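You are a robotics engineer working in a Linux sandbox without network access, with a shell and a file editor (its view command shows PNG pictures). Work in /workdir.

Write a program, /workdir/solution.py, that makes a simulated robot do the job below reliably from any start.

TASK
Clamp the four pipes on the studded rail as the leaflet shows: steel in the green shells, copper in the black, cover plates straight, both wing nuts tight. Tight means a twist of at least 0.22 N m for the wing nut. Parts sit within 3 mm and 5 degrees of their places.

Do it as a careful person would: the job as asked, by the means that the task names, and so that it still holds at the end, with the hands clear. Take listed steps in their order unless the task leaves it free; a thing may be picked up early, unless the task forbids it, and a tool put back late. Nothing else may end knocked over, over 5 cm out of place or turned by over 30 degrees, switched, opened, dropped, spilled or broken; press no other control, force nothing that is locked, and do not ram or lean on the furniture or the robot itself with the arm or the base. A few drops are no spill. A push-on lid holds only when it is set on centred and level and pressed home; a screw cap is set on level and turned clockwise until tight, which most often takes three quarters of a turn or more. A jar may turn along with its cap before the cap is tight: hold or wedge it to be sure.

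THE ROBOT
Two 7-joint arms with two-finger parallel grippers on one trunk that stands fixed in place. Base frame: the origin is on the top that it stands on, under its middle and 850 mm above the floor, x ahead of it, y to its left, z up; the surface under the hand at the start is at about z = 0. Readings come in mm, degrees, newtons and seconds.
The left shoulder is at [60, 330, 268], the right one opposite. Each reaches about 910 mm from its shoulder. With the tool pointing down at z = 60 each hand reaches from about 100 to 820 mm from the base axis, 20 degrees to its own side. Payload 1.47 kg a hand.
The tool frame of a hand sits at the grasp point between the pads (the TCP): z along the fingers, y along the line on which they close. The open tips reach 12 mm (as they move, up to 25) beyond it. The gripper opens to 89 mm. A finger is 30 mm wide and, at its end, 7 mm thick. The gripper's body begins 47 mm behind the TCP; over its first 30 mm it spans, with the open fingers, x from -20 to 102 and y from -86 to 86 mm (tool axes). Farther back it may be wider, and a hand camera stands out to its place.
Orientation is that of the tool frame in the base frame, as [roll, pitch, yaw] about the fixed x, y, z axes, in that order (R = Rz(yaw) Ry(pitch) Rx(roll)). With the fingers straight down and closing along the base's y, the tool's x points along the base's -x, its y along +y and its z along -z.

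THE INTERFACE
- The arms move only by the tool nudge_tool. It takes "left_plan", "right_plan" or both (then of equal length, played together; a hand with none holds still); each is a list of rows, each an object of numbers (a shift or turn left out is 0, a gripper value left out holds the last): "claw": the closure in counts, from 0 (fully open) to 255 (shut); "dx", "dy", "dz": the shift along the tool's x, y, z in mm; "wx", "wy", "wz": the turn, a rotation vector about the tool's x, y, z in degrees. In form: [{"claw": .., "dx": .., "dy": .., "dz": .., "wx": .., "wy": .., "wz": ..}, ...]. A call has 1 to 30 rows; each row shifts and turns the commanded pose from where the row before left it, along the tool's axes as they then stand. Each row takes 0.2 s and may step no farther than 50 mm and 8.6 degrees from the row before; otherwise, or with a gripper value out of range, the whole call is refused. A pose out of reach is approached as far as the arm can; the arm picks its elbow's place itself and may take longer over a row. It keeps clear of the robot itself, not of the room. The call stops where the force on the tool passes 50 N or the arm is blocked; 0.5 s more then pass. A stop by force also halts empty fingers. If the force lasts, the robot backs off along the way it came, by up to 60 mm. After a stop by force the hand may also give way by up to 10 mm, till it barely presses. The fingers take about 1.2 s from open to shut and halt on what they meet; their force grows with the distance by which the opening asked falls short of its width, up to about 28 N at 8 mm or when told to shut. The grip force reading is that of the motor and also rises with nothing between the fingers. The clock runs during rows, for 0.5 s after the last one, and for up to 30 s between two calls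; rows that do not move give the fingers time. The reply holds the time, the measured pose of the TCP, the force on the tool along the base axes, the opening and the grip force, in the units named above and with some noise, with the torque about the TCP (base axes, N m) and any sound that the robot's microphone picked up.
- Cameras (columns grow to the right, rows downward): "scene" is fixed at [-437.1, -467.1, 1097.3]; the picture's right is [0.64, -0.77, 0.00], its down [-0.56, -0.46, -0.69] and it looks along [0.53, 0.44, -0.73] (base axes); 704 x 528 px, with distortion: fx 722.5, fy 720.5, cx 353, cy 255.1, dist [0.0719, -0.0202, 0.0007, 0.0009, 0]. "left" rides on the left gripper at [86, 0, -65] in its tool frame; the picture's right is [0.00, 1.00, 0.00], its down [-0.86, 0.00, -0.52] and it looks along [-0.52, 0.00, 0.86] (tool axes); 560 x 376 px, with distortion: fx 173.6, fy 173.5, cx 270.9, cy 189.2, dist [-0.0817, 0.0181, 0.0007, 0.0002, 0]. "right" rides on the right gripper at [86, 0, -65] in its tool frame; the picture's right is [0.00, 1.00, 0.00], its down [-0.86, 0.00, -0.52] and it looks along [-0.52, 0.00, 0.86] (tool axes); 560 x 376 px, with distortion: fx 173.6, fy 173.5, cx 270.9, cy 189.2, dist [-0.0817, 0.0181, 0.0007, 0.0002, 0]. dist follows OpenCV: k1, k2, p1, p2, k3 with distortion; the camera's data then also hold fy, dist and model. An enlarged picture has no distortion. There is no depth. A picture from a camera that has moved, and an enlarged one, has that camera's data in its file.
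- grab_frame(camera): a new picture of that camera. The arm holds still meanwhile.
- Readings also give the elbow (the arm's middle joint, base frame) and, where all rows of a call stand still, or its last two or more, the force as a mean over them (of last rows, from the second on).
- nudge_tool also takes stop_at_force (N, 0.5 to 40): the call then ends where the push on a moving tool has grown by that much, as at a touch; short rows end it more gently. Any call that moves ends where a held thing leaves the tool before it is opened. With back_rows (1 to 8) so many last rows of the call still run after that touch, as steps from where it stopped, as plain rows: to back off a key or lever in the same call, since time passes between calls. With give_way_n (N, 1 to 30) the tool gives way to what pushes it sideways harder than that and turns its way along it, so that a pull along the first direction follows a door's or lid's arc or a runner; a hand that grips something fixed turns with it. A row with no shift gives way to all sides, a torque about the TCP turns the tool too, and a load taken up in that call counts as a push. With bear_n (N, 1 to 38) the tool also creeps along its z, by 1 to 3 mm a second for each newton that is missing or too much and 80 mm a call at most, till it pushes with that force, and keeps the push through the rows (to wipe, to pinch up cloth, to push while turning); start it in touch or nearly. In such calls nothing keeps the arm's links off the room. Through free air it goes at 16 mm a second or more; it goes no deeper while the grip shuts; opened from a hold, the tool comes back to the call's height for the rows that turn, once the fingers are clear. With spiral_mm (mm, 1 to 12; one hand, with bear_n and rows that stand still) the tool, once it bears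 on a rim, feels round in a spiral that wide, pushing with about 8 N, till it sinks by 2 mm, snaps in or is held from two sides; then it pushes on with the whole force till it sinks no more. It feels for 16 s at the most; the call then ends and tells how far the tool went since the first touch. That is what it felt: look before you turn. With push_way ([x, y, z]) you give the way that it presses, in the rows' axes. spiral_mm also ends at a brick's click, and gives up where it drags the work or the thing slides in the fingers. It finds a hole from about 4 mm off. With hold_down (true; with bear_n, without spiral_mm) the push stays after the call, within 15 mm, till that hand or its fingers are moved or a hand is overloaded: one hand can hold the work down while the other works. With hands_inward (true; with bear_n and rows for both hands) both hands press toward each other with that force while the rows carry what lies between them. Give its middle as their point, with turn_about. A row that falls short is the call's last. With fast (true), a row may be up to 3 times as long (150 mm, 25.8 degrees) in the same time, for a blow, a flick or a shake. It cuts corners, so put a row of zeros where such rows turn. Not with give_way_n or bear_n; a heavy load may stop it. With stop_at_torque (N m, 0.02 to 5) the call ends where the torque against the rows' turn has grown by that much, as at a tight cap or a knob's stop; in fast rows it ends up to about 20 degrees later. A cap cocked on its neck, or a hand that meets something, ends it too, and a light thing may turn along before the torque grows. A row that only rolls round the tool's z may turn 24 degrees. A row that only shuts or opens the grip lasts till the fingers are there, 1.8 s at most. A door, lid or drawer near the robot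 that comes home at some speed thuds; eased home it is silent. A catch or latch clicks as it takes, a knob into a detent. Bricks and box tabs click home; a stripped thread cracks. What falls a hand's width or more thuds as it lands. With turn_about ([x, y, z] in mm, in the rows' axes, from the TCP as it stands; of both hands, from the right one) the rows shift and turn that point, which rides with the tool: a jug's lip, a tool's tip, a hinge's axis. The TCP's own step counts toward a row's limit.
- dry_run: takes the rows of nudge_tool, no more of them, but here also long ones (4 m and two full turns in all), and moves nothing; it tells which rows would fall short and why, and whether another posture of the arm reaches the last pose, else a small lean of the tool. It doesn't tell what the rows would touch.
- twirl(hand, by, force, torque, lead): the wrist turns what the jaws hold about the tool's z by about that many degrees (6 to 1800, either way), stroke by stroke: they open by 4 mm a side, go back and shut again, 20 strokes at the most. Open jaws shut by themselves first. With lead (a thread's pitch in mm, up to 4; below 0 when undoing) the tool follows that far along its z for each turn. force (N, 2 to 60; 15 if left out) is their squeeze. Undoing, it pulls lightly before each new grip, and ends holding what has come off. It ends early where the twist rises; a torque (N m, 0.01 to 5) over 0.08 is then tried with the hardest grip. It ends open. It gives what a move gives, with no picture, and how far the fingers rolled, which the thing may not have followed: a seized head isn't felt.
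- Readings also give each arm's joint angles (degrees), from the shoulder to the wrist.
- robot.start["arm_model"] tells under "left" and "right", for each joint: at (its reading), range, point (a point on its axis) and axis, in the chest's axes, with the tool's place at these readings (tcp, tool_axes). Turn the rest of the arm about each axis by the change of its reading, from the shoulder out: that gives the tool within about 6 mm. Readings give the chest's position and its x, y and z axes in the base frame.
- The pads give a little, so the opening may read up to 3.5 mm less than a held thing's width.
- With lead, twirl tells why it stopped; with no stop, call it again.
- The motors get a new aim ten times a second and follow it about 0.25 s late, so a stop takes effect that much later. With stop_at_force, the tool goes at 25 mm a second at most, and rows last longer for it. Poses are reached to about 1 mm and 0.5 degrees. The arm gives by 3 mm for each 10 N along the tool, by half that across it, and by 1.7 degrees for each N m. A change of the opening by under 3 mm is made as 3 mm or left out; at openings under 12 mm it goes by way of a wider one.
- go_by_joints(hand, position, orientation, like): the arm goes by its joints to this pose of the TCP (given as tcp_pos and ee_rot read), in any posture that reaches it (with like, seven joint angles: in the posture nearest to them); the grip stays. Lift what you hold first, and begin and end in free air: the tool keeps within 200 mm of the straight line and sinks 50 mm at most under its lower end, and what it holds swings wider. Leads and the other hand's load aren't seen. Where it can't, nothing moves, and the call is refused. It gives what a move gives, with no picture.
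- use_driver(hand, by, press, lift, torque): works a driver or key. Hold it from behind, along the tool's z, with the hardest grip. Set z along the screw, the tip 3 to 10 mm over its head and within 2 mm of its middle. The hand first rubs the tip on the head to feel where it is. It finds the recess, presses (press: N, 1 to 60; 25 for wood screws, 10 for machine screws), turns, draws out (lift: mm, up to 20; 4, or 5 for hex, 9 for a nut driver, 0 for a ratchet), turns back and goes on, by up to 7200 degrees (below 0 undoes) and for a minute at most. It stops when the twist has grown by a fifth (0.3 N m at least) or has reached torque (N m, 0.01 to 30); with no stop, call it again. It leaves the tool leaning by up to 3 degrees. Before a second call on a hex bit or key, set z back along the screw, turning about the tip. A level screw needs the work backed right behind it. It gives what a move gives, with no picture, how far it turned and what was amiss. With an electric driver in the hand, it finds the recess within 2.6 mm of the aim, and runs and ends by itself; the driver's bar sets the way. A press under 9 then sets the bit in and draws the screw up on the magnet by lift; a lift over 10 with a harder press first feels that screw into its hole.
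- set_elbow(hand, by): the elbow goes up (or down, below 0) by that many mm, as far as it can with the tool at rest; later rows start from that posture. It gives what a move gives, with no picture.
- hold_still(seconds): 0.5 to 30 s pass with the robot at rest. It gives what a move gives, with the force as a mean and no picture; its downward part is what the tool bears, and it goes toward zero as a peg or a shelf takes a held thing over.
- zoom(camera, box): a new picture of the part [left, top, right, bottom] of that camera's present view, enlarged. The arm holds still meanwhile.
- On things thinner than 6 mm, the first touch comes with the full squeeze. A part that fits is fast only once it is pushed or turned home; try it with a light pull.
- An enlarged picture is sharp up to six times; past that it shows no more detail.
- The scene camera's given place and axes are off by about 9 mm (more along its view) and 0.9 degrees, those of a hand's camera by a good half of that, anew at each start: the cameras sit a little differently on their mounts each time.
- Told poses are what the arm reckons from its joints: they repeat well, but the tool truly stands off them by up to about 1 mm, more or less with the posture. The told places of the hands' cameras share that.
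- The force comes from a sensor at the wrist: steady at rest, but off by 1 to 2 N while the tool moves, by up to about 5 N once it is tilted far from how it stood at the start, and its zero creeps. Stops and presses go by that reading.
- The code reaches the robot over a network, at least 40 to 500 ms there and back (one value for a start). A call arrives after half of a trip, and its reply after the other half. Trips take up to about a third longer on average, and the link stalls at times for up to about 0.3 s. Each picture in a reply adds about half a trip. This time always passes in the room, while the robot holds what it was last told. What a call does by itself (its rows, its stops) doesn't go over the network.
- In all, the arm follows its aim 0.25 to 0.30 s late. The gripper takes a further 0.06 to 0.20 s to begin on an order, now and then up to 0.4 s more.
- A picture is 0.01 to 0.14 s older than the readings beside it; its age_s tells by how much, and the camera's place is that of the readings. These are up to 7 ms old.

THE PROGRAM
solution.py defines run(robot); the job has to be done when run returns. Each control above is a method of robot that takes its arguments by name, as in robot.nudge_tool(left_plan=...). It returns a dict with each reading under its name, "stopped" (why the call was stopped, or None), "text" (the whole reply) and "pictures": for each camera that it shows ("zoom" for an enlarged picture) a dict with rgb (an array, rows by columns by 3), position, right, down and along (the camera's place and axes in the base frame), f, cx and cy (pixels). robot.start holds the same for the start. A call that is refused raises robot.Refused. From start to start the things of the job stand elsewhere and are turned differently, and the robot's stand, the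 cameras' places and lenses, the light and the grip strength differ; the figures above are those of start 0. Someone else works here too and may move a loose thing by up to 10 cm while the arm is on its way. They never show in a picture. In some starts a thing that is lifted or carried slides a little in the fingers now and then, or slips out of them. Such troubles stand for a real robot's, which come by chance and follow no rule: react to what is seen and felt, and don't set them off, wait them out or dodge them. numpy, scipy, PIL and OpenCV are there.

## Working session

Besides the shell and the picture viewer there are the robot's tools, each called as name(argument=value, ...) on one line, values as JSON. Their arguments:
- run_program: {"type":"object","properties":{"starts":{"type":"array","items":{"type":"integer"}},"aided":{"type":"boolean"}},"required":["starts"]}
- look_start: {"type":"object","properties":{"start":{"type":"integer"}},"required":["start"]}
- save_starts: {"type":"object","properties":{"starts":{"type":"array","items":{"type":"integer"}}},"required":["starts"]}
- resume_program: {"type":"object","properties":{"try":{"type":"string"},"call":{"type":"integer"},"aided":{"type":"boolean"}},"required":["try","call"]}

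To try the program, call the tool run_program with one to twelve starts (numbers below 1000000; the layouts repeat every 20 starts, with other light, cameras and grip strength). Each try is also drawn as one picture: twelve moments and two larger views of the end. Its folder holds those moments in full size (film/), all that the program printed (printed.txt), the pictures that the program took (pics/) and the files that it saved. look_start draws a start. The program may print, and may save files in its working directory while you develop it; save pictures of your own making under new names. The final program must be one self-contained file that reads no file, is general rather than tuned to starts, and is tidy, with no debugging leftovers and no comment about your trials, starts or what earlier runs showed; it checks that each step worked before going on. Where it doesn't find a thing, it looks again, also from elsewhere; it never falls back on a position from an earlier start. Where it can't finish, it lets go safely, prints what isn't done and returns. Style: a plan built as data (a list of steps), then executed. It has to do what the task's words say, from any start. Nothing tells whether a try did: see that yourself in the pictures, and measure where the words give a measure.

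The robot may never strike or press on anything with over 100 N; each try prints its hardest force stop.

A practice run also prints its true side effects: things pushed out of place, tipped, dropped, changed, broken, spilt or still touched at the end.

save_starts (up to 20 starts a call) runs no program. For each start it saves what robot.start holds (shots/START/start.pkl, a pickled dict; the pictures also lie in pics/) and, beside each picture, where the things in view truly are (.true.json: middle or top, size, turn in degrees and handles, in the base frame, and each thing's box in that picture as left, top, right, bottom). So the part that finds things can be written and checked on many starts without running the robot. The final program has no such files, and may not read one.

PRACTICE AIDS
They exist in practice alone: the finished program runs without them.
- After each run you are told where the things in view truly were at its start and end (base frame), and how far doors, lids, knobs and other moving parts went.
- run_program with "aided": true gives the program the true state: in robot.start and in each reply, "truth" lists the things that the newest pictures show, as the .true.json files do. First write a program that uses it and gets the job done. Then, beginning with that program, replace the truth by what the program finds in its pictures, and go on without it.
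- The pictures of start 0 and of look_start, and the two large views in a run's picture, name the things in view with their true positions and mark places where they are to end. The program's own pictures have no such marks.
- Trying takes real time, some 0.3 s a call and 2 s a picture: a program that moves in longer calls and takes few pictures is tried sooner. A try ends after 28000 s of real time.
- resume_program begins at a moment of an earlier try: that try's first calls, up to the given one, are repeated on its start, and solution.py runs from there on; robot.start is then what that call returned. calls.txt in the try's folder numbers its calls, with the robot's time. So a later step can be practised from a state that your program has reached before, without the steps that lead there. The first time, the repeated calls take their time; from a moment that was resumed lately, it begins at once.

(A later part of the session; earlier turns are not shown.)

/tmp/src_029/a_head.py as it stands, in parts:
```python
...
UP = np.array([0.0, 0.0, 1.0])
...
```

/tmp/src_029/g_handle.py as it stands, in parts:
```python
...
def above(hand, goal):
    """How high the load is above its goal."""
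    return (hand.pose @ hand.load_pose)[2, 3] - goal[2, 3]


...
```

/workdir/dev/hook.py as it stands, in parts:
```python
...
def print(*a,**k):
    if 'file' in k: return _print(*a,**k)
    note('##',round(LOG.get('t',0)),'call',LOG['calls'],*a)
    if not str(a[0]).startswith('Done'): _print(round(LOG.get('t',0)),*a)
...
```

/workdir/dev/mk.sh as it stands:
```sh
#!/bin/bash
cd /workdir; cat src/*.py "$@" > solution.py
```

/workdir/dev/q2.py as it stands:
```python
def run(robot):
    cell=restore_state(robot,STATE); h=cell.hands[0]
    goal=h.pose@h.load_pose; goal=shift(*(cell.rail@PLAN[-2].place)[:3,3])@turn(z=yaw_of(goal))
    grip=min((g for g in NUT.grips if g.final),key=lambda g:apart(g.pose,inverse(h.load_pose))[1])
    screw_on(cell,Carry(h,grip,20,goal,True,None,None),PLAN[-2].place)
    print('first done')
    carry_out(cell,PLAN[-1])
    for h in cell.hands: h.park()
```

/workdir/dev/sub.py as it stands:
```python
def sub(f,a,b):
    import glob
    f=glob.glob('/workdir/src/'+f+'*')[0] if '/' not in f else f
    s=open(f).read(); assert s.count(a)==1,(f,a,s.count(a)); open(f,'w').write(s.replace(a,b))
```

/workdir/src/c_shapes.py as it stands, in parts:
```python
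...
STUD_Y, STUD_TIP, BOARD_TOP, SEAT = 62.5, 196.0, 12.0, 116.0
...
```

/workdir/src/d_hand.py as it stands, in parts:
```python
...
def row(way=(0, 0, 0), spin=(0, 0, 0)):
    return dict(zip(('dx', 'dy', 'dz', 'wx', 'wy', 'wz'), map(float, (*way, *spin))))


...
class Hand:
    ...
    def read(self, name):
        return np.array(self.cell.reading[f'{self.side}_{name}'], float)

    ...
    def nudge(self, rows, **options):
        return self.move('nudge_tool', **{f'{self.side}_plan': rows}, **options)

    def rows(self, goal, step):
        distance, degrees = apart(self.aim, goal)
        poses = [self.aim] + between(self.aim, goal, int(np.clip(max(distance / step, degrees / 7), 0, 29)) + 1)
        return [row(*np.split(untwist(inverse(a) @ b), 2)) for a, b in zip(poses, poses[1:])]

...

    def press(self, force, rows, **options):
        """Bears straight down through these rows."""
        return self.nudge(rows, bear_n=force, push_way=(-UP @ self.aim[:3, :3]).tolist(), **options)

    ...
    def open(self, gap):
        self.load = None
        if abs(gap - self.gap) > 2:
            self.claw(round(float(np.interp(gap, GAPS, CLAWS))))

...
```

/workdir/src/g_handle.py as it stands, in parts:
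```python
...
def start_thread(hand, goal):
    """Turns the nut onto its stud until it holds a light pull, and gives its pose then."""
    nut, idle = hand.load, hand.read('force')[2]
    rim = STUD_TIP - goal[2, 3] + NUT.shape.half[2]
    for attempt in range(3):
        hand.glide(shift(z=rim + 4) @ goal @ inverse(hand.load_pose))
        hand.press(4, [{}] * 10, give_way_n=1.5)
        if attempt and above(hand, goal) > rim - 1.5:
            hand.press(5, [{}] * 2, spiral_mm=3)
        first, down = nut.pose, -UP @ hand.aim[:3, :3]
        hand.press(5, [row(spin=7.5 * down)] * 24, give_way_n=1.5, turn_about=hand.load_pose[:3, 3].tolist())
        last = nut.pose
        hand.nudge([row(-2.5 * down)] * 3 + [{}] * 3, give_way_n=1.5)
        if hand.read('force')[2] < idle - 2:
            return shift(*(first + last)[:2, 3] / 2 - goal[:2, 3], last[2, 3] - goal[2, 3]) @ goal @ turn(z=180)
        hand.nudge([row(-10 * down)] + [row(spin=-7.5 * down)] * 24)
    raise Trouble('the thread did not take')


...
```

```bash
cd /workdir && cat runs/026_start45/moves.txt | cut -c1-140 | awk '{ $4="";print}' | sed 's/\[[^]]*\]//' | head -90; grep -v "move" runs/026_start45/log.txt | cut -c1-160 | head -20
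```

```text
324 586 r   [285.7 163.8 235.6] 3.9 [-0.7 0. -0.4]
325 589 r  bear_n  [284.8 162.7 228.7] 3.9 [-1.1 -1.6 3.8]
326 594 r  bear_n  [285.9 162.9 227.8] 3.9 [ 0. -0.7 4.7]
327 596 r   [285.4 163. 227.9] 3.9 [ 2.2 5.5 -8.1]
328 598 r   [285.4 162.9 228. ] 49.9 [-0.4 -0.4 -0.4]
329 601 r   [286.4 162.1 232. ] 49.9 [-0.6 -0.5 -0.4]
330 602 r   [285.1 163.2 230.5] 49.9 [-0.4 -0.1 -0.5]
331 603 r   [285.1 162.8 229.2] 3.9 [-0.7 -2. -0.6]
332 609 r  stop_a  [284.6 162.9 228.6] 3.9 [-0.1 0.6 -0.4]
333 611 r   [284.5 163.5 229.5] 49.7 [-0.4 -0.2 -0.2]
334 614 r   [284.7 163.5 229.6] 49.7 [-0.7 -0.2 -0.6]
335 615 r   [285.6 162.5 228.5] 49.7 [-0.9 -0.2 -0.2]
336 617 r   [285.5 162.7 228.5] 3.9 [-0.2 0.6 -0.1]
337 621 r  stop_a  [284.6 162.6 228. ] 3.9 [-2.3 2. -0.4]
338 623 r   [285.1 162.5 228.4] 49.7 [-0.3 -0.4 -0.3]
339 625 r   [285.4 162.2 228.4] 49.7 [-0.7 0. -0.6]
340 626 r   [285.8 163.2 228.4] 49.7 [-0.9 -0.3 0. ]
341 628 r   [285.4 163.1 228.2] 3.9 [-0.7 -2.1 -0.2]
342 632 r  stop_a  [284.2 163.1 227.5] 3.9 [-3.3 -1.7 -0.2]
343 634 r   [285.5 163.5 228.3] 49.7 [-0.6 -0.3 -0.4]
344 636 r   [284.7 162.9 228.5] 49.7 [-0.2 -0.5 -0.1]
345 638 r   [285.6 162.9 226.8] 49.7 [-0.3 0.2 -0.2]
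346 639 r   [285.5 162.6 226.9] 3.9 [-0.1 -1. -0.2]
347 644 r  stop_a  [284.3 162.8 226.2] 3.9 [-2.9 -0.9 -0.2]
348 645 r   [285.9 163.3 227. ] 49.7 [-0.7 -0.6 -0.2]
349 648 r   [286. 163.6 227.3] 49.7 [-0.5 -0.3 -0.6]
350 649 r   [285.5 162.4 227.1] 49.7 [-0.5 -0.1 -0.6]
351 650 r   [285.7 162.7 226.9] 3.9 [ 0.7 1. -0.3]
352 655 r  stop_a  [284.2 162.7 226.3] 3.9 [-2.2 1.5 -0.5]
353 657 r   [285.7 162.6 226.2] 49.7 [-0.9 -0.4 -0.3]
354 659 r   [285.9 162. 226.7] 49.7 [-0.5 -0.2 -0.4]
355 660 r   [284.8 163.6 226.4] 49.7 [-0.6 -0.6 -0.9]
356 662 r   [285. 163.2 226.1] 3.9 [-0.9 -2.8 -0.6]
357 667 r  stop_a  [284.6 163. 225.6] 3.9 [-0.3 0.3 -0.4]
358 670 r   [284.7 163.3 226. ] 49.9 [-0.7 -0.5 -0.2]
359 672 r   [284.6 163.5 226.3] 49.9 [-0.2 -0.6 -0.1]
360 673 r   [285.2 162.9 225.1] 49.9 [-0.4 -0.6 0. ]
361 675 r   [285.2 163.1 224.9] 3.9 [ 0. 0.8 -0.2]
362 680 r  stop_a  [284.4 162.9 224.2] 3.9 [-3.6 -0.9 -0.2]
363 681 r   [285.8 162.4 225.2] 49.9 [-0.3 -0.4 -0.5]
364 684 r   [285.5 162.5 225.5] 49.9 [-0.2 -0.4 -0.7]
365 684 r   [285.4 162.9 225.1] 49.9 [-0.4 -0.5 -0.5]
366 686 r   [285.8 162.8 225. ] 3.9 [-0.3 -1.3 0.2]
367 691 r  stop_a  [284.3 163. 224.5] 3.9 [-2.9 -1.8 0.4]
368 693 r   [285.2 163.1 224.5] 49.9 [-0.8 -0.6 0. ]
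369 695 r   [285.6 163.1 224.5] 49.9 [-0.3 -0.5 -0.3]
370 696 r   [285.4 163.3 224.6] 49.9 [-0.7 -0.6 -0.5]
371 698 r   [285.4 163.1 224.5] 3.9 [-0.6 -1.2 -0.3]
372 702 r  stop_a  [284.7 162.9 224. ] 3.9 [-2.5 -2.5 -0.6]
373 704 r   [285.5 162.9 224.8] 49.9 [-0.6 0. -0.5]
374 706 r   [285. 162.7 224.7] 49.9 [-0.6 -0.8 -0.8]
375 707 r   [286.3 162.9 223.6] 49.9 [-0.4 -0.7 -0.8]
376 709 r   [286.1 162.8 223.5] 3.9 [-0.4 -0.5 -0.4]
377 714 r  stop_a  [284.2 163. 222.9] 3.9 [-3. -0.4 -0.3]
378 715 r   [286.2 163. 223.7] 50.4 [-0.6 -0.8 -0.5]
379 718 r   [285.2 163.4 223.2] 50.4 [-0.1 -0.5 0. ]
380 719 r   [285.4 162.8 223.3] 50.4 [-0.3 -0.5 -0.2]
381 721 r   [285.9 163. 223.1] 3.9 [-0.4 1.4 -0.1]
382 726 r  stop_a  [284.1 163.1 222.8] 3.9 [-4.2 -0.4 -0.5]
383 728 r   [285.7 162.7 223. ] 49.7 [-0.4 -0.3 -0.2]
384 730 r   [285.8 163.1 223.3] 49.7 [-0.4 -0.9 -0.3]
385 731 r   [285.6 162. 222.7] 49.7 [-0.5 -0.9 -0.5]
386 733 r   [285.6 162.9 222.5] 3.9 [-0.1 2.2 -0.3]
387 734 r  stop_a  [285.6 162.8 222.4] 3.9 [-0.6 -0.3 -0.4] stopped in row 3 (right hand): the torq
388 735 r  stop_a  [285.6 162.7 222.4] 3.9 [-0.5 -0.6 -0.1] stopped in row 2 (right hand): the torq
389 736 r  stop_a  [285.6 162.7 222.4] 3.9 [-0.4 -0.3 -0.5] stopped in row 2 (right hand): the torq
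390 738 r  stop_a  [285.6 162.7 222.4] 3.9 [-0.1 -0.5 -0.2] stopped in row 2 (right hand): the torq
391 738 r  stop_a  [285.6 162.7 222.4] 3.9 [-0.4 -0.1 -0.5] stopped in row 2 (right hand): the torq
392 740 r  stop_a  [285.6 162.7 222.4] 3.9 [-0.8 -0.2 -0.3] stopped in row 2 (right hand): the torq
393 740 r  stop_a  [285.6 162.6 222.4] 3.9 [-0.7 -0.5 -0.3] stopped in row 2 (right hand): the torq
394 742 r  stop_a  [285.5 162.6 222.4] 3.9 [-0.7 -0.2 -0.2] stopped in row 2 (right hand): the torq
395 743 r  stop_a  [285.5 162.6 222.4] 3.9 [-1.2 0.2 -0.1] stopped in row 2 (right hand): the torq
396 744 r  stop_a  [285.5 162.6 222.4] 3.9 [-0.3 -0.6 -0.6] stopped in row 2 (right hand): the torq
397 745 r  stop_a  [285.5 162.6 222.4] 3.9 [-0.8 0.1 -0.3] stopped in row 2 (right hand): the torq
398 746 r  stop_a  [285.5 162.6 222.4] 3.9 [-0.6 -0.5 -0.3] stopped in row 2 (right hand): the torq
399 747 r  stop_a  [285.5 162.6 222.4] 3.9 [-1.1 -0.2 -0.3] stopped in row 2 (right hand): the torq
400 748 r  stop_a  [285.5 162.5 222.4] 3.9 [-1.2 -0.8 0.1] stopped in row 2 (right hand): the torq
401 749 r  stop_a  [285.5 162.5 222.4] 3.9 [-0.6 -0.7 -0.2] stopped in row 2 (right hand): the torq
402 750 r  stop_a  [285.5 162.5 222.4] 3.9 [-1.7 -0.5 -0.4] stopped in row 2 (right hand): the torq
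403 751 r  stop_a  [285.5 162.5 222.4] 3.9 [-0.8 -0.9 -0.3] stopped in row 2 (right hand): the torq
404 752 r  stop_a  [285.5 162.5 222.4] 3.9 [-1. 0.2 -0.6] stopped in row 2 (right hand): the torq
405 753 r  stop_a  [285.5 162.4 222.4] 4.4 [-1.4 -0.8 0.3] stopped in row 2 (right hand): the torq
406 754 r  stop_a  [285.5 162.4 222.4] 4.4 [-0.4 -0.6 -0.1] stopped in row 2 (right hand): the torq
407 755 r  stop_a  [285.4 162.4 222.4] 4.4 [-1.4 0. -0.5] stopped in row 2 (right hand): the torq
408 756 r  stop_a  [285.4 162.4 222.3] 4.4 [-1. -0.6 -0.2] stopped in row 2 (right hand): the torq
409 757 r  stop_a  [285.4 162.4 222.3] 4.4 [-0.3 -0.6 -0.1] stopped in row 2 (right hand): the torq
410 758 r  stop_a  [285.4 162.4 222.3] 4.4 [-0.7 -0.7 0.2] stopped in row 2 (right hand): the torq
411 759 r  stop_a  [285.3 162.4 222.3] 4.4 [-1.3 0.5 -0.2] stopped in row 2 (right hand): the torq
412 760 r  stop_a  [285.3 162.4 222.3] 4.4 [-1.2 -0.4 0.1] stopped in row 2 (right hand): the torq
413 761 r  stop_a  [285.2 162.4 222.3] 4.4 [-1. -0.8 0.2] stopped in row 2 (right hand): the torq
## 921 call 546 first done
 take 546 wing nut [ 244.7 -238.9   20. ] right stage w 40.4 o 56 at [ 0.   6.4 -2.8] lean 60 -> 30 goal [  29.1 -385.1   22.4] tip 0
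  identify ['v001_remeasure-r-wing'] [ 245. -239.   20.] -> [ 243. -237.   20.] yaw -32.2 up [ 0.29  0.96 -0.  ] q 0.76 err [ 0.4  1.  -0. ] (yaw -33.0 tilt 90)
## 932 call 552 wing nut tight on the right stud: the wing nut needs another grip
 drag 552 wing nut [ 243. -237.   20.] right by [-13. -48.   0.] tool z [ 0.13  0.48 -0.87] x [-0.97  0.26 -0.  ]
  identify ['v002_remeasure-r-wing'] [ 243. -237.   20.] -> [ 241.5 -237.7   20. ] yaw -33.2 up [ 0.29  0.96 -0.  ] q 0.73 err [-1.1  0.4 -0. ] (yaw -33.0 tilt 
  identify ['v003_remeasure-r-wing'] [ 229. -286.   20.] -> [ 267.3 -262.8   24.5] yaw 135.0 up [-0.13  0.06 -0.99] q -0.17 err [ 24.8 -19.7   5.5] (yaw -38.0 t
## 952 call 563 wing nut tight on the right stud: the wing nut is not where it was
  identify ['v005_examine-r-wing'] [ 242. -243.   20.] -> [ 242.8 -244.5   18.8] yaw -37.8 up [-0.    0.87 -0.5 ] q 0.76 err [ 0.2 -1.5 -0.2] (yaw -38.0 tilt 11
 take 569 wing nut [ 242.8 -244.5   18.8] right stage w 40.4 o 56 at [ 0.   3.8 -9.3] lean 60 -> 30 goal [  29.1 -385.1   20. ] tip 90
  identify ['v006_remeasure-r-wing'] [ 243. -244.   19.] -> [ 241.  -244.8   20.2] yaw -42.7 up [ 0.16  0.89 -0.42] q 0.83 err [-1.6 -1.8  1.2] (yaw -38.0 tilt 
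## 972 call 572 wing nut tight on the right stud: the wing nut needs another grip
 drag 572 wing nut [ 241.  -244.8   20.2] right by [-13. -48.   0.] tool z [ 0.13  0.48 -0.87] x [-0.97  0.26 -0.  ]
  identify ['v007_remeasure-r-wing'] [ 241. -245.   20.] -> [ 242.5 -244.3   18.8] yaw -37.3 up [-0.    0.87 -0.5 ] q 0.77 err [-0.  -1.2 -0.2] (yaw -38.0 tilt 
  identify ['v008_remeasure-r-wing'] [ 230. -293.   19.] -> [ 284.  -268.5   18.8] yaw 106.0 up [-0.    0.87 -0.5 ] q -0.06 err [ 41.4 -25.5  -0.2] (yaw -38.0 t
## 997 call 582 wing nut tight on the right stud: the wing nut is not where it was
  identify ['v010_examine-r-wing'] [ 242. -243.   20.] -> [ 243.8 -242.8   18.8] yaw -37.7 up [-0.    0.87 -0.5 ] q 0.78 err [ 1.3  0.2 -0.2] (yaw -38.0 tilt 11
 take 585 wing nut [ 243.8 -242.8   18.8] right stage w 40.4 o 56 at [ 0.   3.8 -9.3] lean 60 -> 30 goal [  29.1 -385.1   20. ] tip 90
  identify ['v011_remeasure-r-wing'] [ 244. -243.   19.] -> [ 242.6 -241.8   20.2] yaw -32.6 up [-0.15  0.88 -0.44] q 0.67 err [0.  1.3 1.2] (yaw -38.0 tilt 119
## 1010 call 590 wing nut tight on the right stud: the wing nut needs another grip
```

```bash
cd /workdir && awk '/^def start_thread/,/^# ------/' runs/026_start45/solution.py; grep move runs/026_start45/log.txt | tail -n +13 | cut -c1-200 | head -40
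```

```text
def start_thread(hand, goal):
    """Turns the nut onto its stud until it holds a light pull, and gives its pose then."""
    nut, idle = hand.load, hand.read('force')[2]
    rim = STUD_TIP - goal[2, 3] + NUT.shape.half[2]
    for attempt in range(3):
        hand.glide(shift(z=rim + 4) @ goal @ inverse(hand.load_pose))
        hand.press(4, [{}] * 10, give_way_n=1.5)
        if attempt and above(hand, goal) > rim - 1.5:
            hand.press(5, [{}] * 2, spiral_mm=3)
        first, down = nut.pose, -UP @ hand.aim[:3, :3]
        hand.press(5, [row(spin=7.5 * down)] * 24, give_way_n=1.5, turn_about=hand.load_pose[:3, 3].tolist())
        last = nut.pose
        hand.nudge([row(-2.7 * down)] * 3 + [{}] * 3)
        if hand.read('force')[2] < idle - 2:
            return shift(*(first + last)[:2, 3] / 2 - goal[:2, 3], last[2, 3] - goal[2, 3]) @ goal @ turn(z=180)
        hand.nudge([row(-10 * down)] + [row(spin=-7.5 * down)] * 24)
    raise Trouble('the thread did not take')


def screw_on(cell, carry, place):
    """Mounts the nut that is held, half a turn at a time, and tightens it."""
    hand, nut, grip = carry.hand, carry.hand.load, carry.grip.pose
    nut.pose, nut.placed = start_thread(hand, carry.goal), True
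    turned, torque, idle = 180.0, 0.0, hand.read('wrist_torque')[2]
    while torque < TIGHT:
        if turned > 170:
            hand.open(50)
            hand.nudge([{'wz': -22.5}] * 8)
            nut.pose, turned, idle = nut.pose @ turn(z=180), turned - 180, hand.read('wrist_torque')[2]
            hand.glide(shift(z=1) @ nut.pose @ grip)
            hand.shut()
        start, step = hand.pose, 12.0 if torque < SNUG else 3.0
        rows = [{'wz': step, 'dz': PITCH * step / 360}] * int(np.clip((184 - turned) / step, 1, 27)) + [{}] * 3
        hand.nudge(rows, stop_at_torque=SNUG if torque < SNUG else TIGHT - torque + 0.02)
        degrees = (untwist(inverse(start) @ hand.pose)[5] + 90) % 360 - 90
        nut.pose, turned = nut.pose @ twist([0, 0, -PITCH * degrees / 360, 0, 0, -degrees]), turned + degrees
        torque = hand.read('wrist_torque')[2] - idle
        if nut.pose[2, 3] < carry.goal[2, 3] - 3:
            raise Trouble('the wing nut does not get tight')
    hand.open(50)
    hand.retreat(shift(z=HOVER) @ hand.aim)
    if nut.pose[2, 3] > carry.goal[2, 3] + 3:
        raise Trouble('the wing nut jams above its seat')

# ---------------------------------------------------------------- the job
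    move 377 {'stop_at_torque': 0.13} [-1.9  0.2 -0.6] turn 180 gap 4 F [-3.  -0.4 -0.3] T [ 0.05 -0.03  0.03] 4.4s 
    move 382 {'stop_at_torque': 0.13} [-1.8  0.1 -0.3] turn -180 gap 4 F [-4.2 -0.4 -0.5] T [ 0.02 -0.12  0.08] 5.5s 
    move 387 {'stop_at_torque': 0.13} [ 0.  -0.1 -0.1] turn 15 gap 4 F [-0.6 -0.3 -0.4] T [ 0.06 -0.14 -0.08] 1.2s stopped in row 3 (right hand): the torque grew by the amount asked; th
    move 388 {'stop_at_torque': 0.13} [ 0.  -0.1  0. ] turn 2 gap 4 F [-0.5 -0.6 -0.1] T [ 0.06 -0.13 -0.07] 1.1s stopped in row 2 (right hand): the torque grew by the amount asked; th
    move 389 {'stop_at_torque': 0.13} [0. 0. 0.] turn 2 gap 4 F [-0.4 -0.3 -0.5] T [ 0.06 -0.07 -0.09] 1.1s stopped in row 2 (right hand): the torque grew by the amount asked; th
    move 390 {'stop_at_torque': 0.13} [0. 0. 0.] turn 1 gap 4 F [-0.1 -0.5 -0.2] T [ 0.08 -0.07 -0.16] 1.0s stopped in row 2 (right hand): the torque grew by the amount asked; th
    move 391 {'stop_at_torque': 0.13} [0. 0. 0.] turn 2 gap 4 F [-0.4 -0.1 -0.5] T [ 0.06 -0.01 -0.15] 1.0s stopped in row 2 (right hand): the torque grew by the amount asked; th
    move 392 {'stop_at_torque': 0.13} [0. 0. 0.] turn 2 gap 4 F [-0.8 -0.2 -0.3] T [-0.03 -0.19 -0.1 ] 1.0s stopped in row 2 (right hand): the torque grew by the amount asked; th
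    move 393 {'stop_at_torque': 0.13} [ 0.  -0.1  0. ] turn 1 gap 4 F [-0.7 -0.5 -0.3] T [ 0.04 -0.14 -0.18] 1.0s stopped in row 2 (right hand): the torque grew by the amount asked; th
    move 394 {'stop_at_torque': 0.13} [-0.1  0.   0. ] turn 1 gap 4 F [-0.7 -0.2 -0.2] T [ 0.04 -0.19 -0.2 ] 1.1s stopped in row 2 (right hand): the torque grew by the amount asked; th
    move 395 {'stop_at_torque': 0.13} [0. 0. 0.] turn 2 gap 4 F [-1.2  0.2 -0.1] T [ 0.02 -0.17 -0.16] 1.0s stopped in row 2 (right hand): the torque grew by the amount asked; th
    move 396 {'stop_at_torque': 0.13} [0. 0. 0.] turn 2 gap 4 F [-0.3 -0.6 -0.6] T [ 0.11 -0.09 -0.24] 1.0s stopped in row 2 (right hand): the torque grew by the amount asked; th
    move 397 {'stop_at_torque': 0.13} [0. 0. 0.] turn 1 gap 4 F [-0.8  0.1 -0.3] T [ 0.1  -0.04 -0.23] 1.0s stopped in row 2 (right hand): the torque grew by the amount asked; th
    move 398 {'stop_at_torque': 0.13} [0. 0. 0.] turn 1 gap 4 F [-0.6 -0.5 -0.3] T [ 0.17  0.01 -0.27] 1.0s stopped in row 2 (right hand): the torque grew by the amount asked; th
    move 399 {'stop_at_torque': 0.13} [0. 0. 0.] turn 2 gap 4 F [-1.1 -0.2 -0.3] T [-0.09 -0.19 -0.19] 1.1s stopped in row 2 (right hand): the torque grew by the amount asked; th
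    move 400 {'stop_at_torque': 0.13} [ 0.  -0.1  0. ] turn 2 gap 4 F [-1.2 -0.8  0.1] T [ 0.03 -0.21 -0.2 ] 1.0s stopped in row 2 (right hand): the torque grew by the amount asked; th
    move 401 {'stop_at_torque': 0.13} [0. 0. 0.] turn 2 gap 4 F [-0.6 -0.7 -0.2] T [ 0.15 -0.04 -0.32] 1.0s stopped in row 2 (right hand): the torque grew by the amount asked; th
    move 402 {'stop_at_torque': 0.13} [0. 0. 0.] turn 1 gap 4 F [-1.7 -0.5 -0.4] T [-0.02 -0.3  -0.25] 1.1s stopped in row 2 (right hand): the torque grew by the amount asked; th
    move 403 {'stop_at_torque': 0.13} [0. 0. 0.] turn 2 gap 4 F [-0.8 -0.9 -0.3] T [ 0.19 -0.11 -0.36] 1.0s stopped in row 2 (right hand): the torque grew by the amount asked; th
    move 404 {'stop_at_torque': 0.13} [0. 0. 0.] turn 1 gap 4 F [-1.   0.2 -0.6] T [ 0.13 -0.13 -0.23] 1.0s stopped in row 2 (right hand): the torque grew by the amount asked; th
    move 405 {'stop_at_torque': 0.13} [ 0.  -0.1  0. ] turn 1 gap 4 F [-1.4 -0.8  0.3] T [-0.04 -0.25 -0.32] 1.1s stopped in row 2 (right hand): the torque grew by the amount asked; th
    move 406 {'stop_at_torque': 0.13} [0. 0. 0.] turn 2 gap 4 F [-0.4 -0.6 -0.1] T [-0.03 -0.14 -0.37] 1.0s stopped in row 2 (right hand): the torque grew by the amount asked; th
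    move 407 {'stop_at_torque': 0.13} [-0.1  0.   0. ] turn 2 gap 4 F [-1.4  0.  -0.5] T [ 0.04 -0.2  -0.37] 1.0s stopped in row 2 (right hand): the torque grew by the amount asked; th
    move 408 {'stop_at_torque': 0.13} [ 0.   0.  -0.1] turn 2 gap 4 F [-1.  -0.6 -0.2] T [ 0.21 -0.07 -0.42] 1.1s stopped in row 2 (right hand): the torque grew by the amount asked; th
    move 409 {'stop_at_torque': 0.13} [0. 0. 0.] turn 2 gap 4 F [-0.3 -0.6 -0.1] T [ 0.13 -0.03 -0.44] 1.0s stopped in row 2 (right hand): the torque grew by the amount asked; th
    move 410 {'stop_at_torque': 0.13} [0. 0. 0.] turn 2 gap 4 F [-0.7 -0.7  0.2] T [-0.06 -0.15 -0.4 ] 1.0s stopped in row 2 (right hand): the torque grew by the amount asked; th
    move 411 {'stop_at_torque': 0.13} [-0.1  0.   0. ] turn 2 gap 4 F [-1.3  0.5 -0.2] T [ 0.12 -0.12 -0.44] 1.1s stopped in row 2 (right hand): the torque grew by the amount asked; th
    move 412 {'stop_at_torque': 0.13} [0. 0. 0.] turn 2 gap 4 F [-1.2 -0.4  0.1] T [-0.07 -0.18 -0.47] 1.0s stopped in row 2 (right hand): the torque grew by the amount asked; th
    move 413 {'stop_at_torque': 0.13} [-0.1  0.   0. ] turn 2 gap 4 F [-1.  -0.8  0.2] T [ 0.06 -0.06 -0.54] 1.1s stopped in row 2 (right hand): the torque grew by the amount asked; th
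    move 414 {'stop_at_torque': 0.13} [0.  0.1 0. ] turn 2 gap 4 F [-0.8  0.3 -0.5] T [ 0.04 -0.11 -0.54] 1.1s stopped in row 2 (right hand): the torque grew by the amount asked; th
    move 415 {'stop_at_torque': 0.13} [-0.1  0.1  0. ] turn 2 gap 4 F [-1.2  0.4 -0.2] T [-0.09 -0.12 -0.41] 1.1s stopped in row 2 (right hand): the torque grew by the amount asked; th
    move 416 {'stop_at_torque': 0.13} [-0.1  0.1  0.1] turn 1 gap 4 F [-0.7  1.  -0.6] T [ 0.18 -0.03 -0.02] 1.0s stopped in row 2 (right hand): the torque grew by the amount asked; th
    move 417 {'stop_at_torque': 0.13} [0. 0. 0.] turn 1 gap 4 F [-0.3  0.8 -0.5] T [ 0.14 -0.05  0.16] 1.0s stopped in row 2 (right hand): the torque grew by the amount asked; th
    move 418 {'stop_at_torque': np.float64(0.24)} [0. 0. 0.] turn 0 gap 4 F [ 0.1 -0.4 -0.4] T [0.21 0.03 0.12] 1.1s stopped in row 2 (right hand): the torque grew by the amount asked; th
    move 419 {'stop_at_torque': 0.13} [0.  0.1 0. ] turn 0 gap 4 F [-1.2  0.1  0. ] T [-0.18 -0.26  0.06] 1.0s stopped in row 2 (right hand): the torque grew by the amount asked; th
    move 420 {'stop_at_torque': 0.13} [0. 0. 0.] turn 0 gap 4 F [-1.1  0.6 -0.3] T [-0.08 -0.22  0.11] 1.0s stopped in row 2 (right hand): the torque grew by the amount asked; th
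    move 421 {'stop_at_torque': 0.13} [-0.1  0.1  0. ] turn 0 gap 4 F [-0.5 -1.4  0.7] T [-0.14 -0.19  0.12] 1.0s stopped in row 2 (right hand): the torque grew by the amount asked; th
    move 422 {'stop_at_torque': 0.13} [0. 0. 0.] turn 0 gap 4 F [-0.5 -1.5  0.2] T [-0.17 -0.19  0.09] 1.0s stopped in row 2 (right hand): the torque grew by the amount asked; th
    move 423 {'stop_at_torque': 0.13} [-0.1  0.1  0. ] turn 0 gap 4 F [-0.7  0.9  0. ] T [-0.09 -0.16  0.09] 0.9s stopped in row 2 (right hand): the torque grew by the amount asked; th
    move 424 {'stop_at_torque': 0.13} [0.  0.2 0. ] turn 0 gap 4 F [-0.8  1.2 -0.3] T [ 0.18 -0.11  0.2 ] 1.0s stopped in row 2 (right hand): the torque grew by the amount asked; th
```

```bash
cd /workdir && grep move runs/026_start45/log.txt | tail -n +52 | sed 's/stopped in row/row/; s/(right hand).*//; s/np.float64//; s/{.stop_at_torque.: //' | awk 'NR%4==1' | cut -c1-120 | head -36; sed -n '387p;388p;416p' runs/026_start45/calls.txt | cut -c1-600; grep -A3 "^387 \|^416 " runs/026_start45/moves.txt | head -2 | cut -c1-320
```

```text
    move 424 0.13} [0.  0.2 0. ] turn 0 gap 4 F [-0.8  1.2 -0.3] T [ 0.18 -0.11  0.2 ] 1.0s row 2 
    move 428 (0.11000000000000003)} [0. 0. 0.] turn 0 gap 4 F [-0.9  0.2 -0.5] T [ 0.   -0.15  0.21] 1.1s row 2 
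    move 432 (0.22999999999999998)} [-0.1  0.1 -0.1] turn 0 gap 4 F [-1.3 -0.4  0.3] T [-0.2  -0.24  0.15] 1.1s row 2 
    move 436 (0.18)} [0.  0.1 0. ] turn 0 gap 4 F [-0.8  0.3 -0.1] T [-0.17 -0.17  0.24] 1.1s row 2 
    move 440 (0.16999999999999998)} [0. 0. 0.] turn -0 gap 4 F [-1.   0.6 -0.2] T [-0.24 -0.19  0.16] 1.1s row 2 
    move 444 (0.22999999999999998)} [0. 0. 0.] turn 1 gap 4 F [-0.8  0.3 -0.2] T [ 0.25 -0.06  0.27] 1.1s row 2 
    move 448 (0.16)} [0.  0.1 0. ] turn 0 gap 4 F [-0.2 -0.5 -0.5] T [ 0.18 -0.01  0.16] 1.0s row 2 
    move 452 (0.19)} [0. 0. 0.] turn -0 gap 4 F [-0.7  1.  -0.2] T [ 0.05 -0.12  0.22] 1.1s row 2 
    move 456 (0.22)} [ 0.   0.  -0.1] turn 0 gap 4 F [-0.8  0.1 -0.3] T [-0.22 -0.24  0.2 ] 1.1s row 2 
    move 460 (0.19)} [0. 0. 0.] turn 0 gap 4 F [-0.3  0.5 -0.2] T [ 0.05 -0.12  0.27] 1.0s row 2 
    move 464 (0.16999999999999998)} [0. 0. 0.] turn 0 gap 4 F [ 0.   0.6 -0.5] T [ 0.17 -0.04  0.31] 1.1s row 2 
    move 468 (0.22)} [0.  0.1 0. ] turn 0 gap 4 F [-0.6  0.4 -0.3] T [ 0.23 -0.09  0.19] 1.1s row 2 
    move 472 (0.18)} [0. 0. 0.] turn 0 gap 4 F [-0.3 -0.4  0.1] T [ 0.25 -0.07  0.25] 1.0s row 2 
    move 476 (0.10000000000000002)} [0. 0. 0.] turn -0 gap 4 F [-0.9  0.4 -0.3] T [-0.18 -0.22  0.16] 1.0s row 2 
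    move 480 (0.18)} [0.  0.1 0. ] turn 0 gap 4 F [-0.7  0.6 -0.5] T [ 0.22 -0.07  0.17] 1.1s row 2 
    move 484 (0.19)} [0. 0. 0.] turn -0 gap 4 F [-0.8  1.1  0. ] T [ 0.13 -0.1   0.21] 1.1s row 2 
    move 488 (0.18)} [ 0.   0.  -0.1] turn 0 gap 4 F [-1.  -1.2  0.6] T [ 0.08 -0.16  0.17] 1.0s row 2 
    move 492 (0.19999999999999998)} [-0.1  0.1  0. ] turn 0 gap 4 F [-0.8  1.2  0. ] T [ 0.15 -0.13  0.21] 1.1s row 2 
    move 496 (0.12999999999999998)} [0. 0. 0.] turn -0 gap 4 F [-0.5  0.3  0. ] T [ 0.22 -0.05  0.11] 1.0s row 2 
    move 500 (0.19)} [0. 0. 0.] turn 0 gap 4 F [-0.4  0.1  0. ] T [ 0.26 -0.05  0.22] 1.1s row 2 
    move 504 0.13} [-0.1  0.1  0. ] turn 0 gap 4 F [-0.5 -1.8  0.7] T [ 0.2  -0.06  0.11] 0.9s row 2 
    move 508 (0.19999999999999998)} [0. 0. 0.] turn 0 gap 4 F [-1.1 -0.4 -0.4] T [ 0.23 -0.19  0.27] 1.0s row 2 
    move 512 (0.19)} [0. 0. 0.] turn 0 gap 4 F [-0.8 -0.4  0. ] T [ 0.24 -0.11  0.21] 1.1s row 2 
    move 516 (0.13999999999999999)} [0. 0. 0.] turn 0 gap 4 F [-0.6 -0.3  0.1] T [ 0.22 -0.1   0.18] 1.0s row 2 
    move 520 (0.24)} [0. 0. 0.] turn 0 gap 4 F [-1.   0.2 -0.2] T [ 0.2  -0.18  0.18] 1.0s row 2 
    move 524 0.13} [0.2 0.3 0.1] turn 0 gap 4 F [-0.3  0.2  0.1] T [-0.2  -0.1   0.08] 1.0s row 2 
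    move 528 (0.05000000000000003)} [0.1 0.  0. ] turn -0 gap 5 F [-0.6 -0.9  0.2] T [ 0.   -0.16  0.3 ] 1.0s row 2 
    move 536 0.13} [-3.3  1.9  4. ] turn 82 gap 5 F [-0.2 -1.4  0.5] T [ 0.   -0.05  0.26] 2.4s row 9 
    move 544 0.13} [-1.6 -0.4 -3.3] turn 84 gap 6 F [-0.6 -0.2 -1. ] T [-0.1  -0.21  0.53] 2.8s row 9 
    move 579 {'bear_n': 4} [-12.9 -48.  -16.3] turn -0 gap 0 F [-1.1  0.1  1.9] T [ 0.01 -0.11 -0.01] 3.0s 
    move 615 {'bear_n': 4} [-25.3 -43.8 -15.1] turn -0 gap 0 F [-0.6 -0.3  0.5] T [-0.01 -0.11 -0.02] 2.8s 
    move 656 {'bear_n': 4} [-13.  -48.1 -14.6] turn 0 gap 0 F [-1.  -0.5  0.5] T [ 0.   -0.18 -0.06] 3.0s 
387 734.3 s nudge_tool
388 735.4 s nudge_tool
416 764.4 s nudge_tool
387 734 r nudge stop_a [ 43.  15.  25. 100.  -7.  66. -94.] [285.6 162.8 222.4] 3.9 [-0.6 -0.3 -0.4] stopped in row 3 (right hand): the torque grew by the amount asked; the commanded pose is now the measured one
388 735 r nudge stop_a [ 43.  15.  25. 100.  -7.  66. -92.] [285.6 162.7 222.4] 3.9 [-0.5 -0.6 -0.1] stopped in row 2 (right hand): the torque grew by the amount asked; the commanded pose is now the measured one
```

```bash
cd /workdir && cat > /tmp/e2.py <<'E'
exec(open('dev/sub.py').read())
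sub('d_','''    def press(self, force, rows, **options):
        """Bears straight down through these rows."""
        return self.nudge(rows, bear_n=force, push_way=(-UP @ self.aim[:3, :3]).tolist(), **options)''','''    def press(self, force, rows, way=-UP, **options):
        """Bears down, or another way, through these rows."""
        return self.nudge(rows, bear_n=force, push_way=(way @ self.aim[:3, :3]).tolist(), **options)''')
sub('g_','''        hand.nudge([row(-2.5 * down)] * 3 + [{}] * 3, give_way_n=1.5)
        if hand.read('force')[2] < idle - 2:
''','''        hand.press(3, [{}] * 5, UP, give_way_n=1.5)
        if above(hand, last) < 2.5:
''')
sub('g_',"        hand.nudge([row(-10 * down)] + [row(spin=-7.5 * down)] * 24)\n","        hand.nudge([row(spin=-7.5 * down)] * 24)\n")
sub('g_',"    nut, idle = hand.load, hand.read('force')[2]\n    rim = STUD_TIP","    nut, rim = hand.load, STUD_TIP")
E
python3 /tmp/e2.py; dev/mk.sh dev/hook.py dev/state.py dev/q2.py
```

```text
(no output)
```

resume_program(try="022_start45", call=323, aided=true)

```text
start 45: the program ran to its end; ended at 962 s after 180 calls; force stops 0; side effects: none; picture: runs/031_start45/film.png
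truly, at the start (base frame, mm): green clamp shell middle [175.0, 171.0, 20.0], turned -112.0 degrees; green clamp shell middle [240.0, -150.0, 21.0], turned -90.0 degrees; green clamp shell middle [240.0, -220.0, 21.0], turned -90.0 degrees; green clamp shell middle [240.0, -290.0, 21.0], turned -90.0 degrees; steel pipe middle [340.0, 345.0, 32.0], turned 0.0 degrees; steel pipe middle [340.0, 401.0, 32.0], turned 0.0 degrees; black clamp shell middle [200.0, 17.0, 19.0], turned -13.0 degrees; black clamp shell middle [312.0, -63.0, 19.0], turned -159.0 degrees; black clamp shell middle [341.0, -220.0, 19.0], turned -90.0 degrees; black clamp shell middle [341.0, -290.0, 19.0], turned -90.0 degrees; copper pipe middle [340.0, 454.0, 29.0], turned 0.0 degrees; copper pipe middle [340.0, 504.0, 29.0], turned 0.0 degrees; cover plate middle [440.0, -165.0, 24.0], turned -90.0 degrees; cover plate middle [440.0, -230.0, 24.0], turned -90.0 degrees; wing nut middle [471.0, -289.0, 20.0], turned -175.0 degrees; wing nut middle [530.0, -139.0, 20.0], turned -33.0 degrees
truly, at the end (base frame, mm): green clamp shell middle [285.0, 38.0, 125.0], turned 90.0 degrees; green clamp shell middle [286.0, 162.0, 125.0], turned 90.0 degrees; green clamp shell middle [285.0, 38.0, 143.0], turned -90.0 degrees; green clamp shell middle [286.0, 163.0, 143.0], turned 90.0 degrees; steel pipe middle [309.0, 101.0, 134.0], turned -90.0 degrees; steel pipe middle [261.0, 101.0, 134.0], turned -90.0 degrees; black clamp shell middle [285.0, 38.0, 159.0], turned 90.0 degrees; black clamp shell middle [285.0, 163.0, 159.0], turned -90.0 degrees; black clamp shell middle [285.0, 39.0, 174.0], turned -90.0 degrees; black clamp shell middle [285.0, 163.0, 174.0], turned -90.0 degrees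; copper pipe middle [305.0, 101.0, 166.0], turned -90.0 degrees; copper pipe middle [265.0, 102.0, 166.0], turned -90.0 degrees; cover plate middle [285.0, 38.0, 183.0], turned 90.0 degrees; cover plate middle [285.0, 163.0, 183.0], turned 89.0 degrees; wing nut middle [285.0, 162.0, 196.0], turned -40.0 degrees; wing nut middle [285.0, 38.0, 196.0], turned -46.0 degrees
743 first done
```

```bash
cd /workdir && cat runs/031_start45/log.txt | sed 's/stopped in row/row/; s/(right hand).*//; s/np.float64//; s/{.stop_at_torque.: /{t/; s/  */ /g' | cut -c1-150 | head -90
```

```text
 move 325 {'bear_n': 4} [-0.9 -1.1 -6.9] turn -0 gap 4 F [-1.1 -1.6 3.8] T [-0.07 -0.05 -0.02] 2.7s 
 move 326 {'bear_n': 5} [ 1.1 0.2 -0.9] turn 180 gap 4 F [ 0. -0.7 4.7] T [-0.04 -0.05 0.03] 5.6s 
 move 327 {'bear_n': 3} [0.1 0.2 0.1] turn -0 gap 4 F [-2.1 -1.9 -3.7] T [ 0. -0.12 0.02] 1.8s 
 move 332 {t0.13} [ 1. -0.1 -0.6] turn -180 gap 4 F [ 1.7 2.1 -0.1] T [ 0.06 -0.28 0.04] 3.8s 
 move 337 {t0.13} [ 0.2 0. -0.3] turn 180 gap 4 F [-0.2 0. -0.3] T [ 0.01 -0.09 -0.01] 4.7s 
 move 342 {t0.13} [ 0.9 0.1 -0.6] turn -180 gap 4 F [ 0.8 -2.9 0. ] T [ 0. -0.19 0.04] 3.8s 
 move 347 {t0.13} [ 0.6 0.3 -0.2] turn -180 gap 4 F [ 2.3 1.6 -0.4] T [ 0.07 -0.26 0.05] 3.8s 
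 move 352 {t0.13} [ 1.3 -0.3 -0.5] turn -180 gap 4 F [ 3. 1.2 -0.7] T [ 0.06 -0.27 0.03] 4.3s 
 move 357 {t0.13} [-0.2 -0.1 -0.5] turn -180 gap 4 F [-0.4 0.6 -0.6] T [ 0.05 -0.13 0.01] 4.5s 
 move 362 {t0.13} [-0.9 -0.3 -0.8] turn 180 gap 4 F [ 0. 0.7 -2.8] T [ 0.08 -0.1 -0.01] 4.6s 
 move 367 {t0.13} [-0.8 -0.1 -0.5] turn -180 gap 4 F [-1.7 2.4 -0.5] T [ 0.09 -0.09 0.05] 3.8s 
 move 372 {t0.13} [-0.5 -0.2 -0.8] turn -180 gap 4 F [-0.7 -0.5 -0.3] T [ 0.11 -0.09 0.02] 3.8s 
 move 377 {t0.13} [ 0.4 -0.2 -0.5] turn 180 gap 4 F [ 1.1 2.7 -0.7] T [ 0.04 -0.09 0.04] 3.9s 
 move 382 {t0.13} [ 1. 0.1 -0.7] turn 180 gap 4 F [ 0.8 -2.9 0.2] T [ 0.04 -0.07 0.11] 3.8s 
## 743 call 396 first done
 take 396 wing nut [ 244.7 -238.9 20. ] right stage w 40.8 o 57 at [ 0. 3.7 -7. ] lean 45 -> 19 goal [ 29.1 -385.1 24.9] tip 26
 identify ['v001_remeasure-r-wing'] [ 245. -239. 20.] -> [ 245.3 -241.6 20. ] yaw -30.5 up [0. 1. 0.] q 0.37 err [ 0.7 -1.6 0. ] (yaw -33.0 tilt 90)
 gap 41.2 force [-0.8 -0.8 0. ] [-0.1 0. -0.2 0. 0.1 -0. ]
 in hand 2 [-0.1 -2.6 0.4] [-0.3 -0.1 1.6] gap 41.2 err [-0.6 -1.4 0. ] (yaw -33.0 tilt 90)
 in hand 3 [-0.1 -3.5 0.6] [-0.3 -0. 1.5] gap 41.2 err [0.1 0.6 0.8] (yaw -90.0 tilt 26)
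 move 412 {'stop_at_force': 3} [ 0.3 0.1 -10.5] turn 0 gap 41 F [-0.3 -0.5 0.2] T [ 0.05 -0.06 -0.01] 2.3s row 8 
 release at [ 30.5 -384.8 26.1] [-0.3 -0.5 0.2]
 identify ['v004_remeasure-r-wing'] [ 29. -385. 25.] -> [ 35.9 -385.5 22.5] yaw 88.0 up [-0. 0. 1.] q 0.76 err [ 1.3 0.5 -0.5] (yaw -90.0 tilt 0)
 take 416 wing nut [ 35.9 -385.5 22.5] left FINAL w 3.8 o 20 at [0. 0. 0.8] lean 0 -> 0 goal [ -0.3 -62.5 196.3] tip 0
 identify ['v005_remeasure-l-wing'] [ 36. -385. 22.] -> [ 33.5 -386. 22.5] yaw -90.3 up [-0. 0. 1.] q 0.75 err [-1.1 0. -0.5] (yaw -90.0 tilt 0)
 gap 3.9 force [ 0. -0.4 0.4] [ 0.1 0. -1. 0. 0.1 0. ]
 in hand 6 [ 0. 2. -0.2] [-0.2 0.1 0.4] gap 3.9 err [-0.3 0. -0.5] (yaw -90.0 tilt 0)
 in hand 7 [ 0. 1.9 -0.3] [-0.5 0.1 0.5] gap 3.9 err [-0. 0. 0.1] (yaw 0.0 tilt 0)
 move 430 {'bear_n': 4} [ 0.3 0.1 -6.1] turn 0 gap 4 F [-0.7 0.5 5. ] T [ 0.06 -0.01 -0.01] 2.8s 
 move 431 {'bear_n': 5} [-1.3 -0.2 -0.8] turn -180 gap 4 F [-0.8 1.3 5.7] T [0.09 0.14 0.04] 5.5s 
 move 432 {'bear_n': 3} [-0.3 -0.1 0. ] turn 0 gap 4 F [-2.3 1.3 -4.2] T [ 0.08 0.05 -0.01] 1.8s 
 move 437 {t0.13} [-1.8 -0.3 -0.5] turn -180 gap 4 F [-4.2 -1.8 1.1] T [0.01 0.29 0.02] 3.8s 
 move 442 {t0.13} [-0.3 0. -0.6] turn -180 gap 4 F [0.1 0. 0. ] T [ 0.07 -0.05 0.01] 3.8s 
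 move 447 {t0.13} [-0.6 0.1 -0.6] turn -180 gap 4 F [-3.4 -1.3 0.3] T [0.05 0.13 0. ] 3.9s 
 move 452 {t0.13} [-0.7 0.1 -0.5] turn -180 gap 4 F [-2. 1.4 0. ] T [ 0.08 -0.04 0.03] 3.8s 
 move 457 {t0.13} [-0.8 0. -0.4] turn -180 gap 4 F [-2.5 -0.1 0.2] T [0.06 0.08 0.02] 4.3s 
 move 462 {t0.13} [-0.7 0. -0.6] turn -180 gap 4 F [-1.2 -3.6 0.1] T [-0.01 -0.05 0.01] 4.4s 
 move 467 {t0.13} [ 0.8 0. -0.5] turn 180 gap 4 F [ 0.3 -1.7 -2.2] T [ 0.06 -0.13 -0.04] 4.5s 
 move 472 {t0.13} [-0.1 0. -0.6] turn 180 gap 4 F [ 0.2 -0.3 0.2] T [0.06 0. 0.01] 3.8s 
 move 477 {t0.13} [-1.2 -0.1 -0.5] turn -180 gap 4 F [-3.6 -1.3 0.2] T [0.03 0.17 0.02] 3.8s 
 move 482 {t0.13} [ 0.8 0.1 -0.6] turn -180 gap 4 F [ 0. -0.3 0.1] T [ 0.05 -0.04 0.02] 4.2s 
 move 487 {t0.13} [-0.7 -0.2 -0.7] turn -180 gap 4 F [-2.3 1.7 0.2] T [0.1 0.19 0.07] 4.2s 
```

```bash
cd /workdir && awk '($1>=382 && $1<=396) || $1>=487' runs/031_start45/moves.txt | cut -c1-130; python3 - <<'E'
import pickle,glob
d=pickle.load(open(sorted(glob.glob('/workdir/runs/031_start45/v*.pkl'))[-1],'rb'))
t=d['truth']; t=t['things'] if isinstance(t,dict) else t
for x in t:
    if x['name'] in('wing nut','studded rail'): print(x)
E
```

```text
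382 721 r nudge stop_a [ 57.  14.  10. 100.  -2.  66.  68.] [285.8 162.9 222.6] 3.9 [ 0.8 -2.9  0.2] 
383 722 r nudge [ 57.  14.  10. 100.  -2.  66.  68.] [284.9 163.2 222.7] 49.7 [-0.5 -0.4 -0.3] 
384 725 r nudge [  42.   15.   26.  100.   -7.   66. -109.] [284.9 162.7 223. ] 49.7 [-0.5 -0.8 -0.5] 
385 726 r nudge [  42.   16.   26.  100.   -8.   66. -108.] [285.4 163.8 222. ] 49.7 [-0.1 -0.5 -0.2] 
386 728 r nudge [  42.   16.   26.  100.   -8.   66. -108.] [285.6 163.2 222.1] 3.9 [-1.  -3.  -0.2] 
387 729 r nudge [  43.   16.   26.  100.   -8.   66. -104.] [285.6 163.1 222.1] 3.9 [-0.5 -0.6 -0.2] 
388 731 r nudge [ 43.  16.  25. 100.  -7.  66. -99.] [285.6 163.1 222.1] 3.9 [ 0.  -1.2 -0.2] 
389 732 r nudge [ 44.  16.  24. 100.  -7.  66. -94.] [285.6 163.1 222.1] 3.9 [-0.9 -0.8  0. ] 
390 734 r nudge [ 44.  15.  24. 100.  -7.  66. -89.] [285.6 163.1 222.1] 3.9 [-0.6 -0.6 -0.2] 
391 735 r nudge [ 44.  15.  24. 100.  -7.  66. -84.] [285.6 163.1 222. ] 3.9 [-0.1 -0.5 -0.2] 
392 737 r nudge [ 45.  15.  23. 100.  -7.  66. -80.] [285.6 163.1 222. ] 3.9 [ 0.  -0.5 -0.4] 
393 739 r nudge [ 45.  15.  23. 100.  -6.  66. -75.] [285.6 163.1 222. ] 4.4 [-0.1 -1.5 -0.2] 
394 740 r nudge [ 46.  15.  22. 100.  -6.  66. -70.] [285.6 163.  222. ] 4.4 [-1.1 -0.5 -0.2] 
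395 742 r nudge [ 46.  15.  22. 100.  -6.  66. -69.] [285.8 163.  222. ] 49.9 [-0.2 -0.8 -0.3] 
396 743 r nudge [ 46.  14.  23.  91.  -5.  76. -70.] [285.3 163.1 287.1] 49.9 [-0.4 -0.4 -0.4] 
487 934 l nudge stop_a [  69.  -20.  -15.  137.   -6.   62. -125.] [283.8  38.4 222.5] 3.9 [-2.3  1.7  0.2] 
488 936 l nudge [  69.  -20.  -15.  137.   -5.   63. -125.] [284.6  38.2 223.6] 49.9 [-0.1 -0.5  0.1] 
489 938 l nudge [ 41. -19.  10. 137.   4.  62.  47.] [284.7  38.3 223.6] 49.9 [ 0.2 -0.2  0.2] 
490 939 l nudge [ 42. -20.  10. 137.   4.  62.  47.] [284.2  38.5 223.1] 49.9 [-0.2 -0.3  0.2] 
491 941 l nudge [ 42. -20.  10. 137.   4.  62.  47.] [284.1  38.5 222.8] 3.9 [-0.4 -0.5  0.2] 
492 943 l nudge [ 42. -20.  10. 137.   4.  62.  43.] [284.1  38.5 222.8] 3.9 [-0.1 -0.3  0.2] 
493 944 l nudge [ 43. -20.   9. 137.   3.  62.  38.] [284.1  38.5 222.8] 3.9 [ 0.  -0.3  0.4] 
494 946 l nudge [ 43. -20.   8. 137.   3.  62.  33.] [284.1  38.5 222.8] 3.9 [ 0.3 -0.6  0.5] 
495 948 l nudge [ 47. -20.   5. 137.   2.  62.  29.] [284.1  38.6 222.8] 3.9 [ 0.4 -1.   0.5] 
496 950 l nudge [ 47. -20.   5. 137.   2.  62.  24.] [284.1  38.6 222.8] 3.9 [ 0.5 -0.6  0.3] 
497 951 l nudge [ 48. -19.   4. 137.   2.  62.  19.] [284.1  38.6 222.8] 3.9 [-0.9  0.   0.1] 
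498 953 l nudge [ 48. -19.   4. 137.   1.  62.  14.] [284.1  38.6 222.8] 4.4 [ 0.2 -0.8  0. ] 
499 954 l nudge [ 49. -19.   3. 137.   1.  62.  10.] [284.1  38.6 222.8] 4.4 [ 0.9 -1.4  0.3] 
500 956 l nudge [ 50. -19.   2. 137.   1.  62.   5.] [284.1  38.7 222.8] 4.4 [ 0.  -1.5  0.2] 
501 958 l nudge [ 50. -20.   2. 137.   1.  62.   4.] [284.5  38.1 223.6] 50.4 [ 0.2 -0.6  0.3] 
502 960 l nudge [ 49. -22.   3. 129.   1.  73.   4.] [283.7  38.8 287.8] 50.4 [ 0.2 -0.4  0.2] 
503 962 l go_by [ 52. -34. -49.  98. -25. 104.  -2.] [402.5 476.8 433.9] 50.4 [ 0.3 -0.4  0.4] 
{'name': 'wing nut', 'centre': [285.0, 162.0, 196.0], 'size': [41.0, 16.0, 21.0], 'yaw': -40.0, 'tilt': 0, 'foot_top_z': [186.0, 207.0]}
{'name': 'wing nut', 'centre': [285.0, 39.0, 241.0], 'size': [41.0, 16.0, 21.0], 'yaw': 0.0, 'tilt': 0, 'foot_top_z': [230.0, 251.0]}
```

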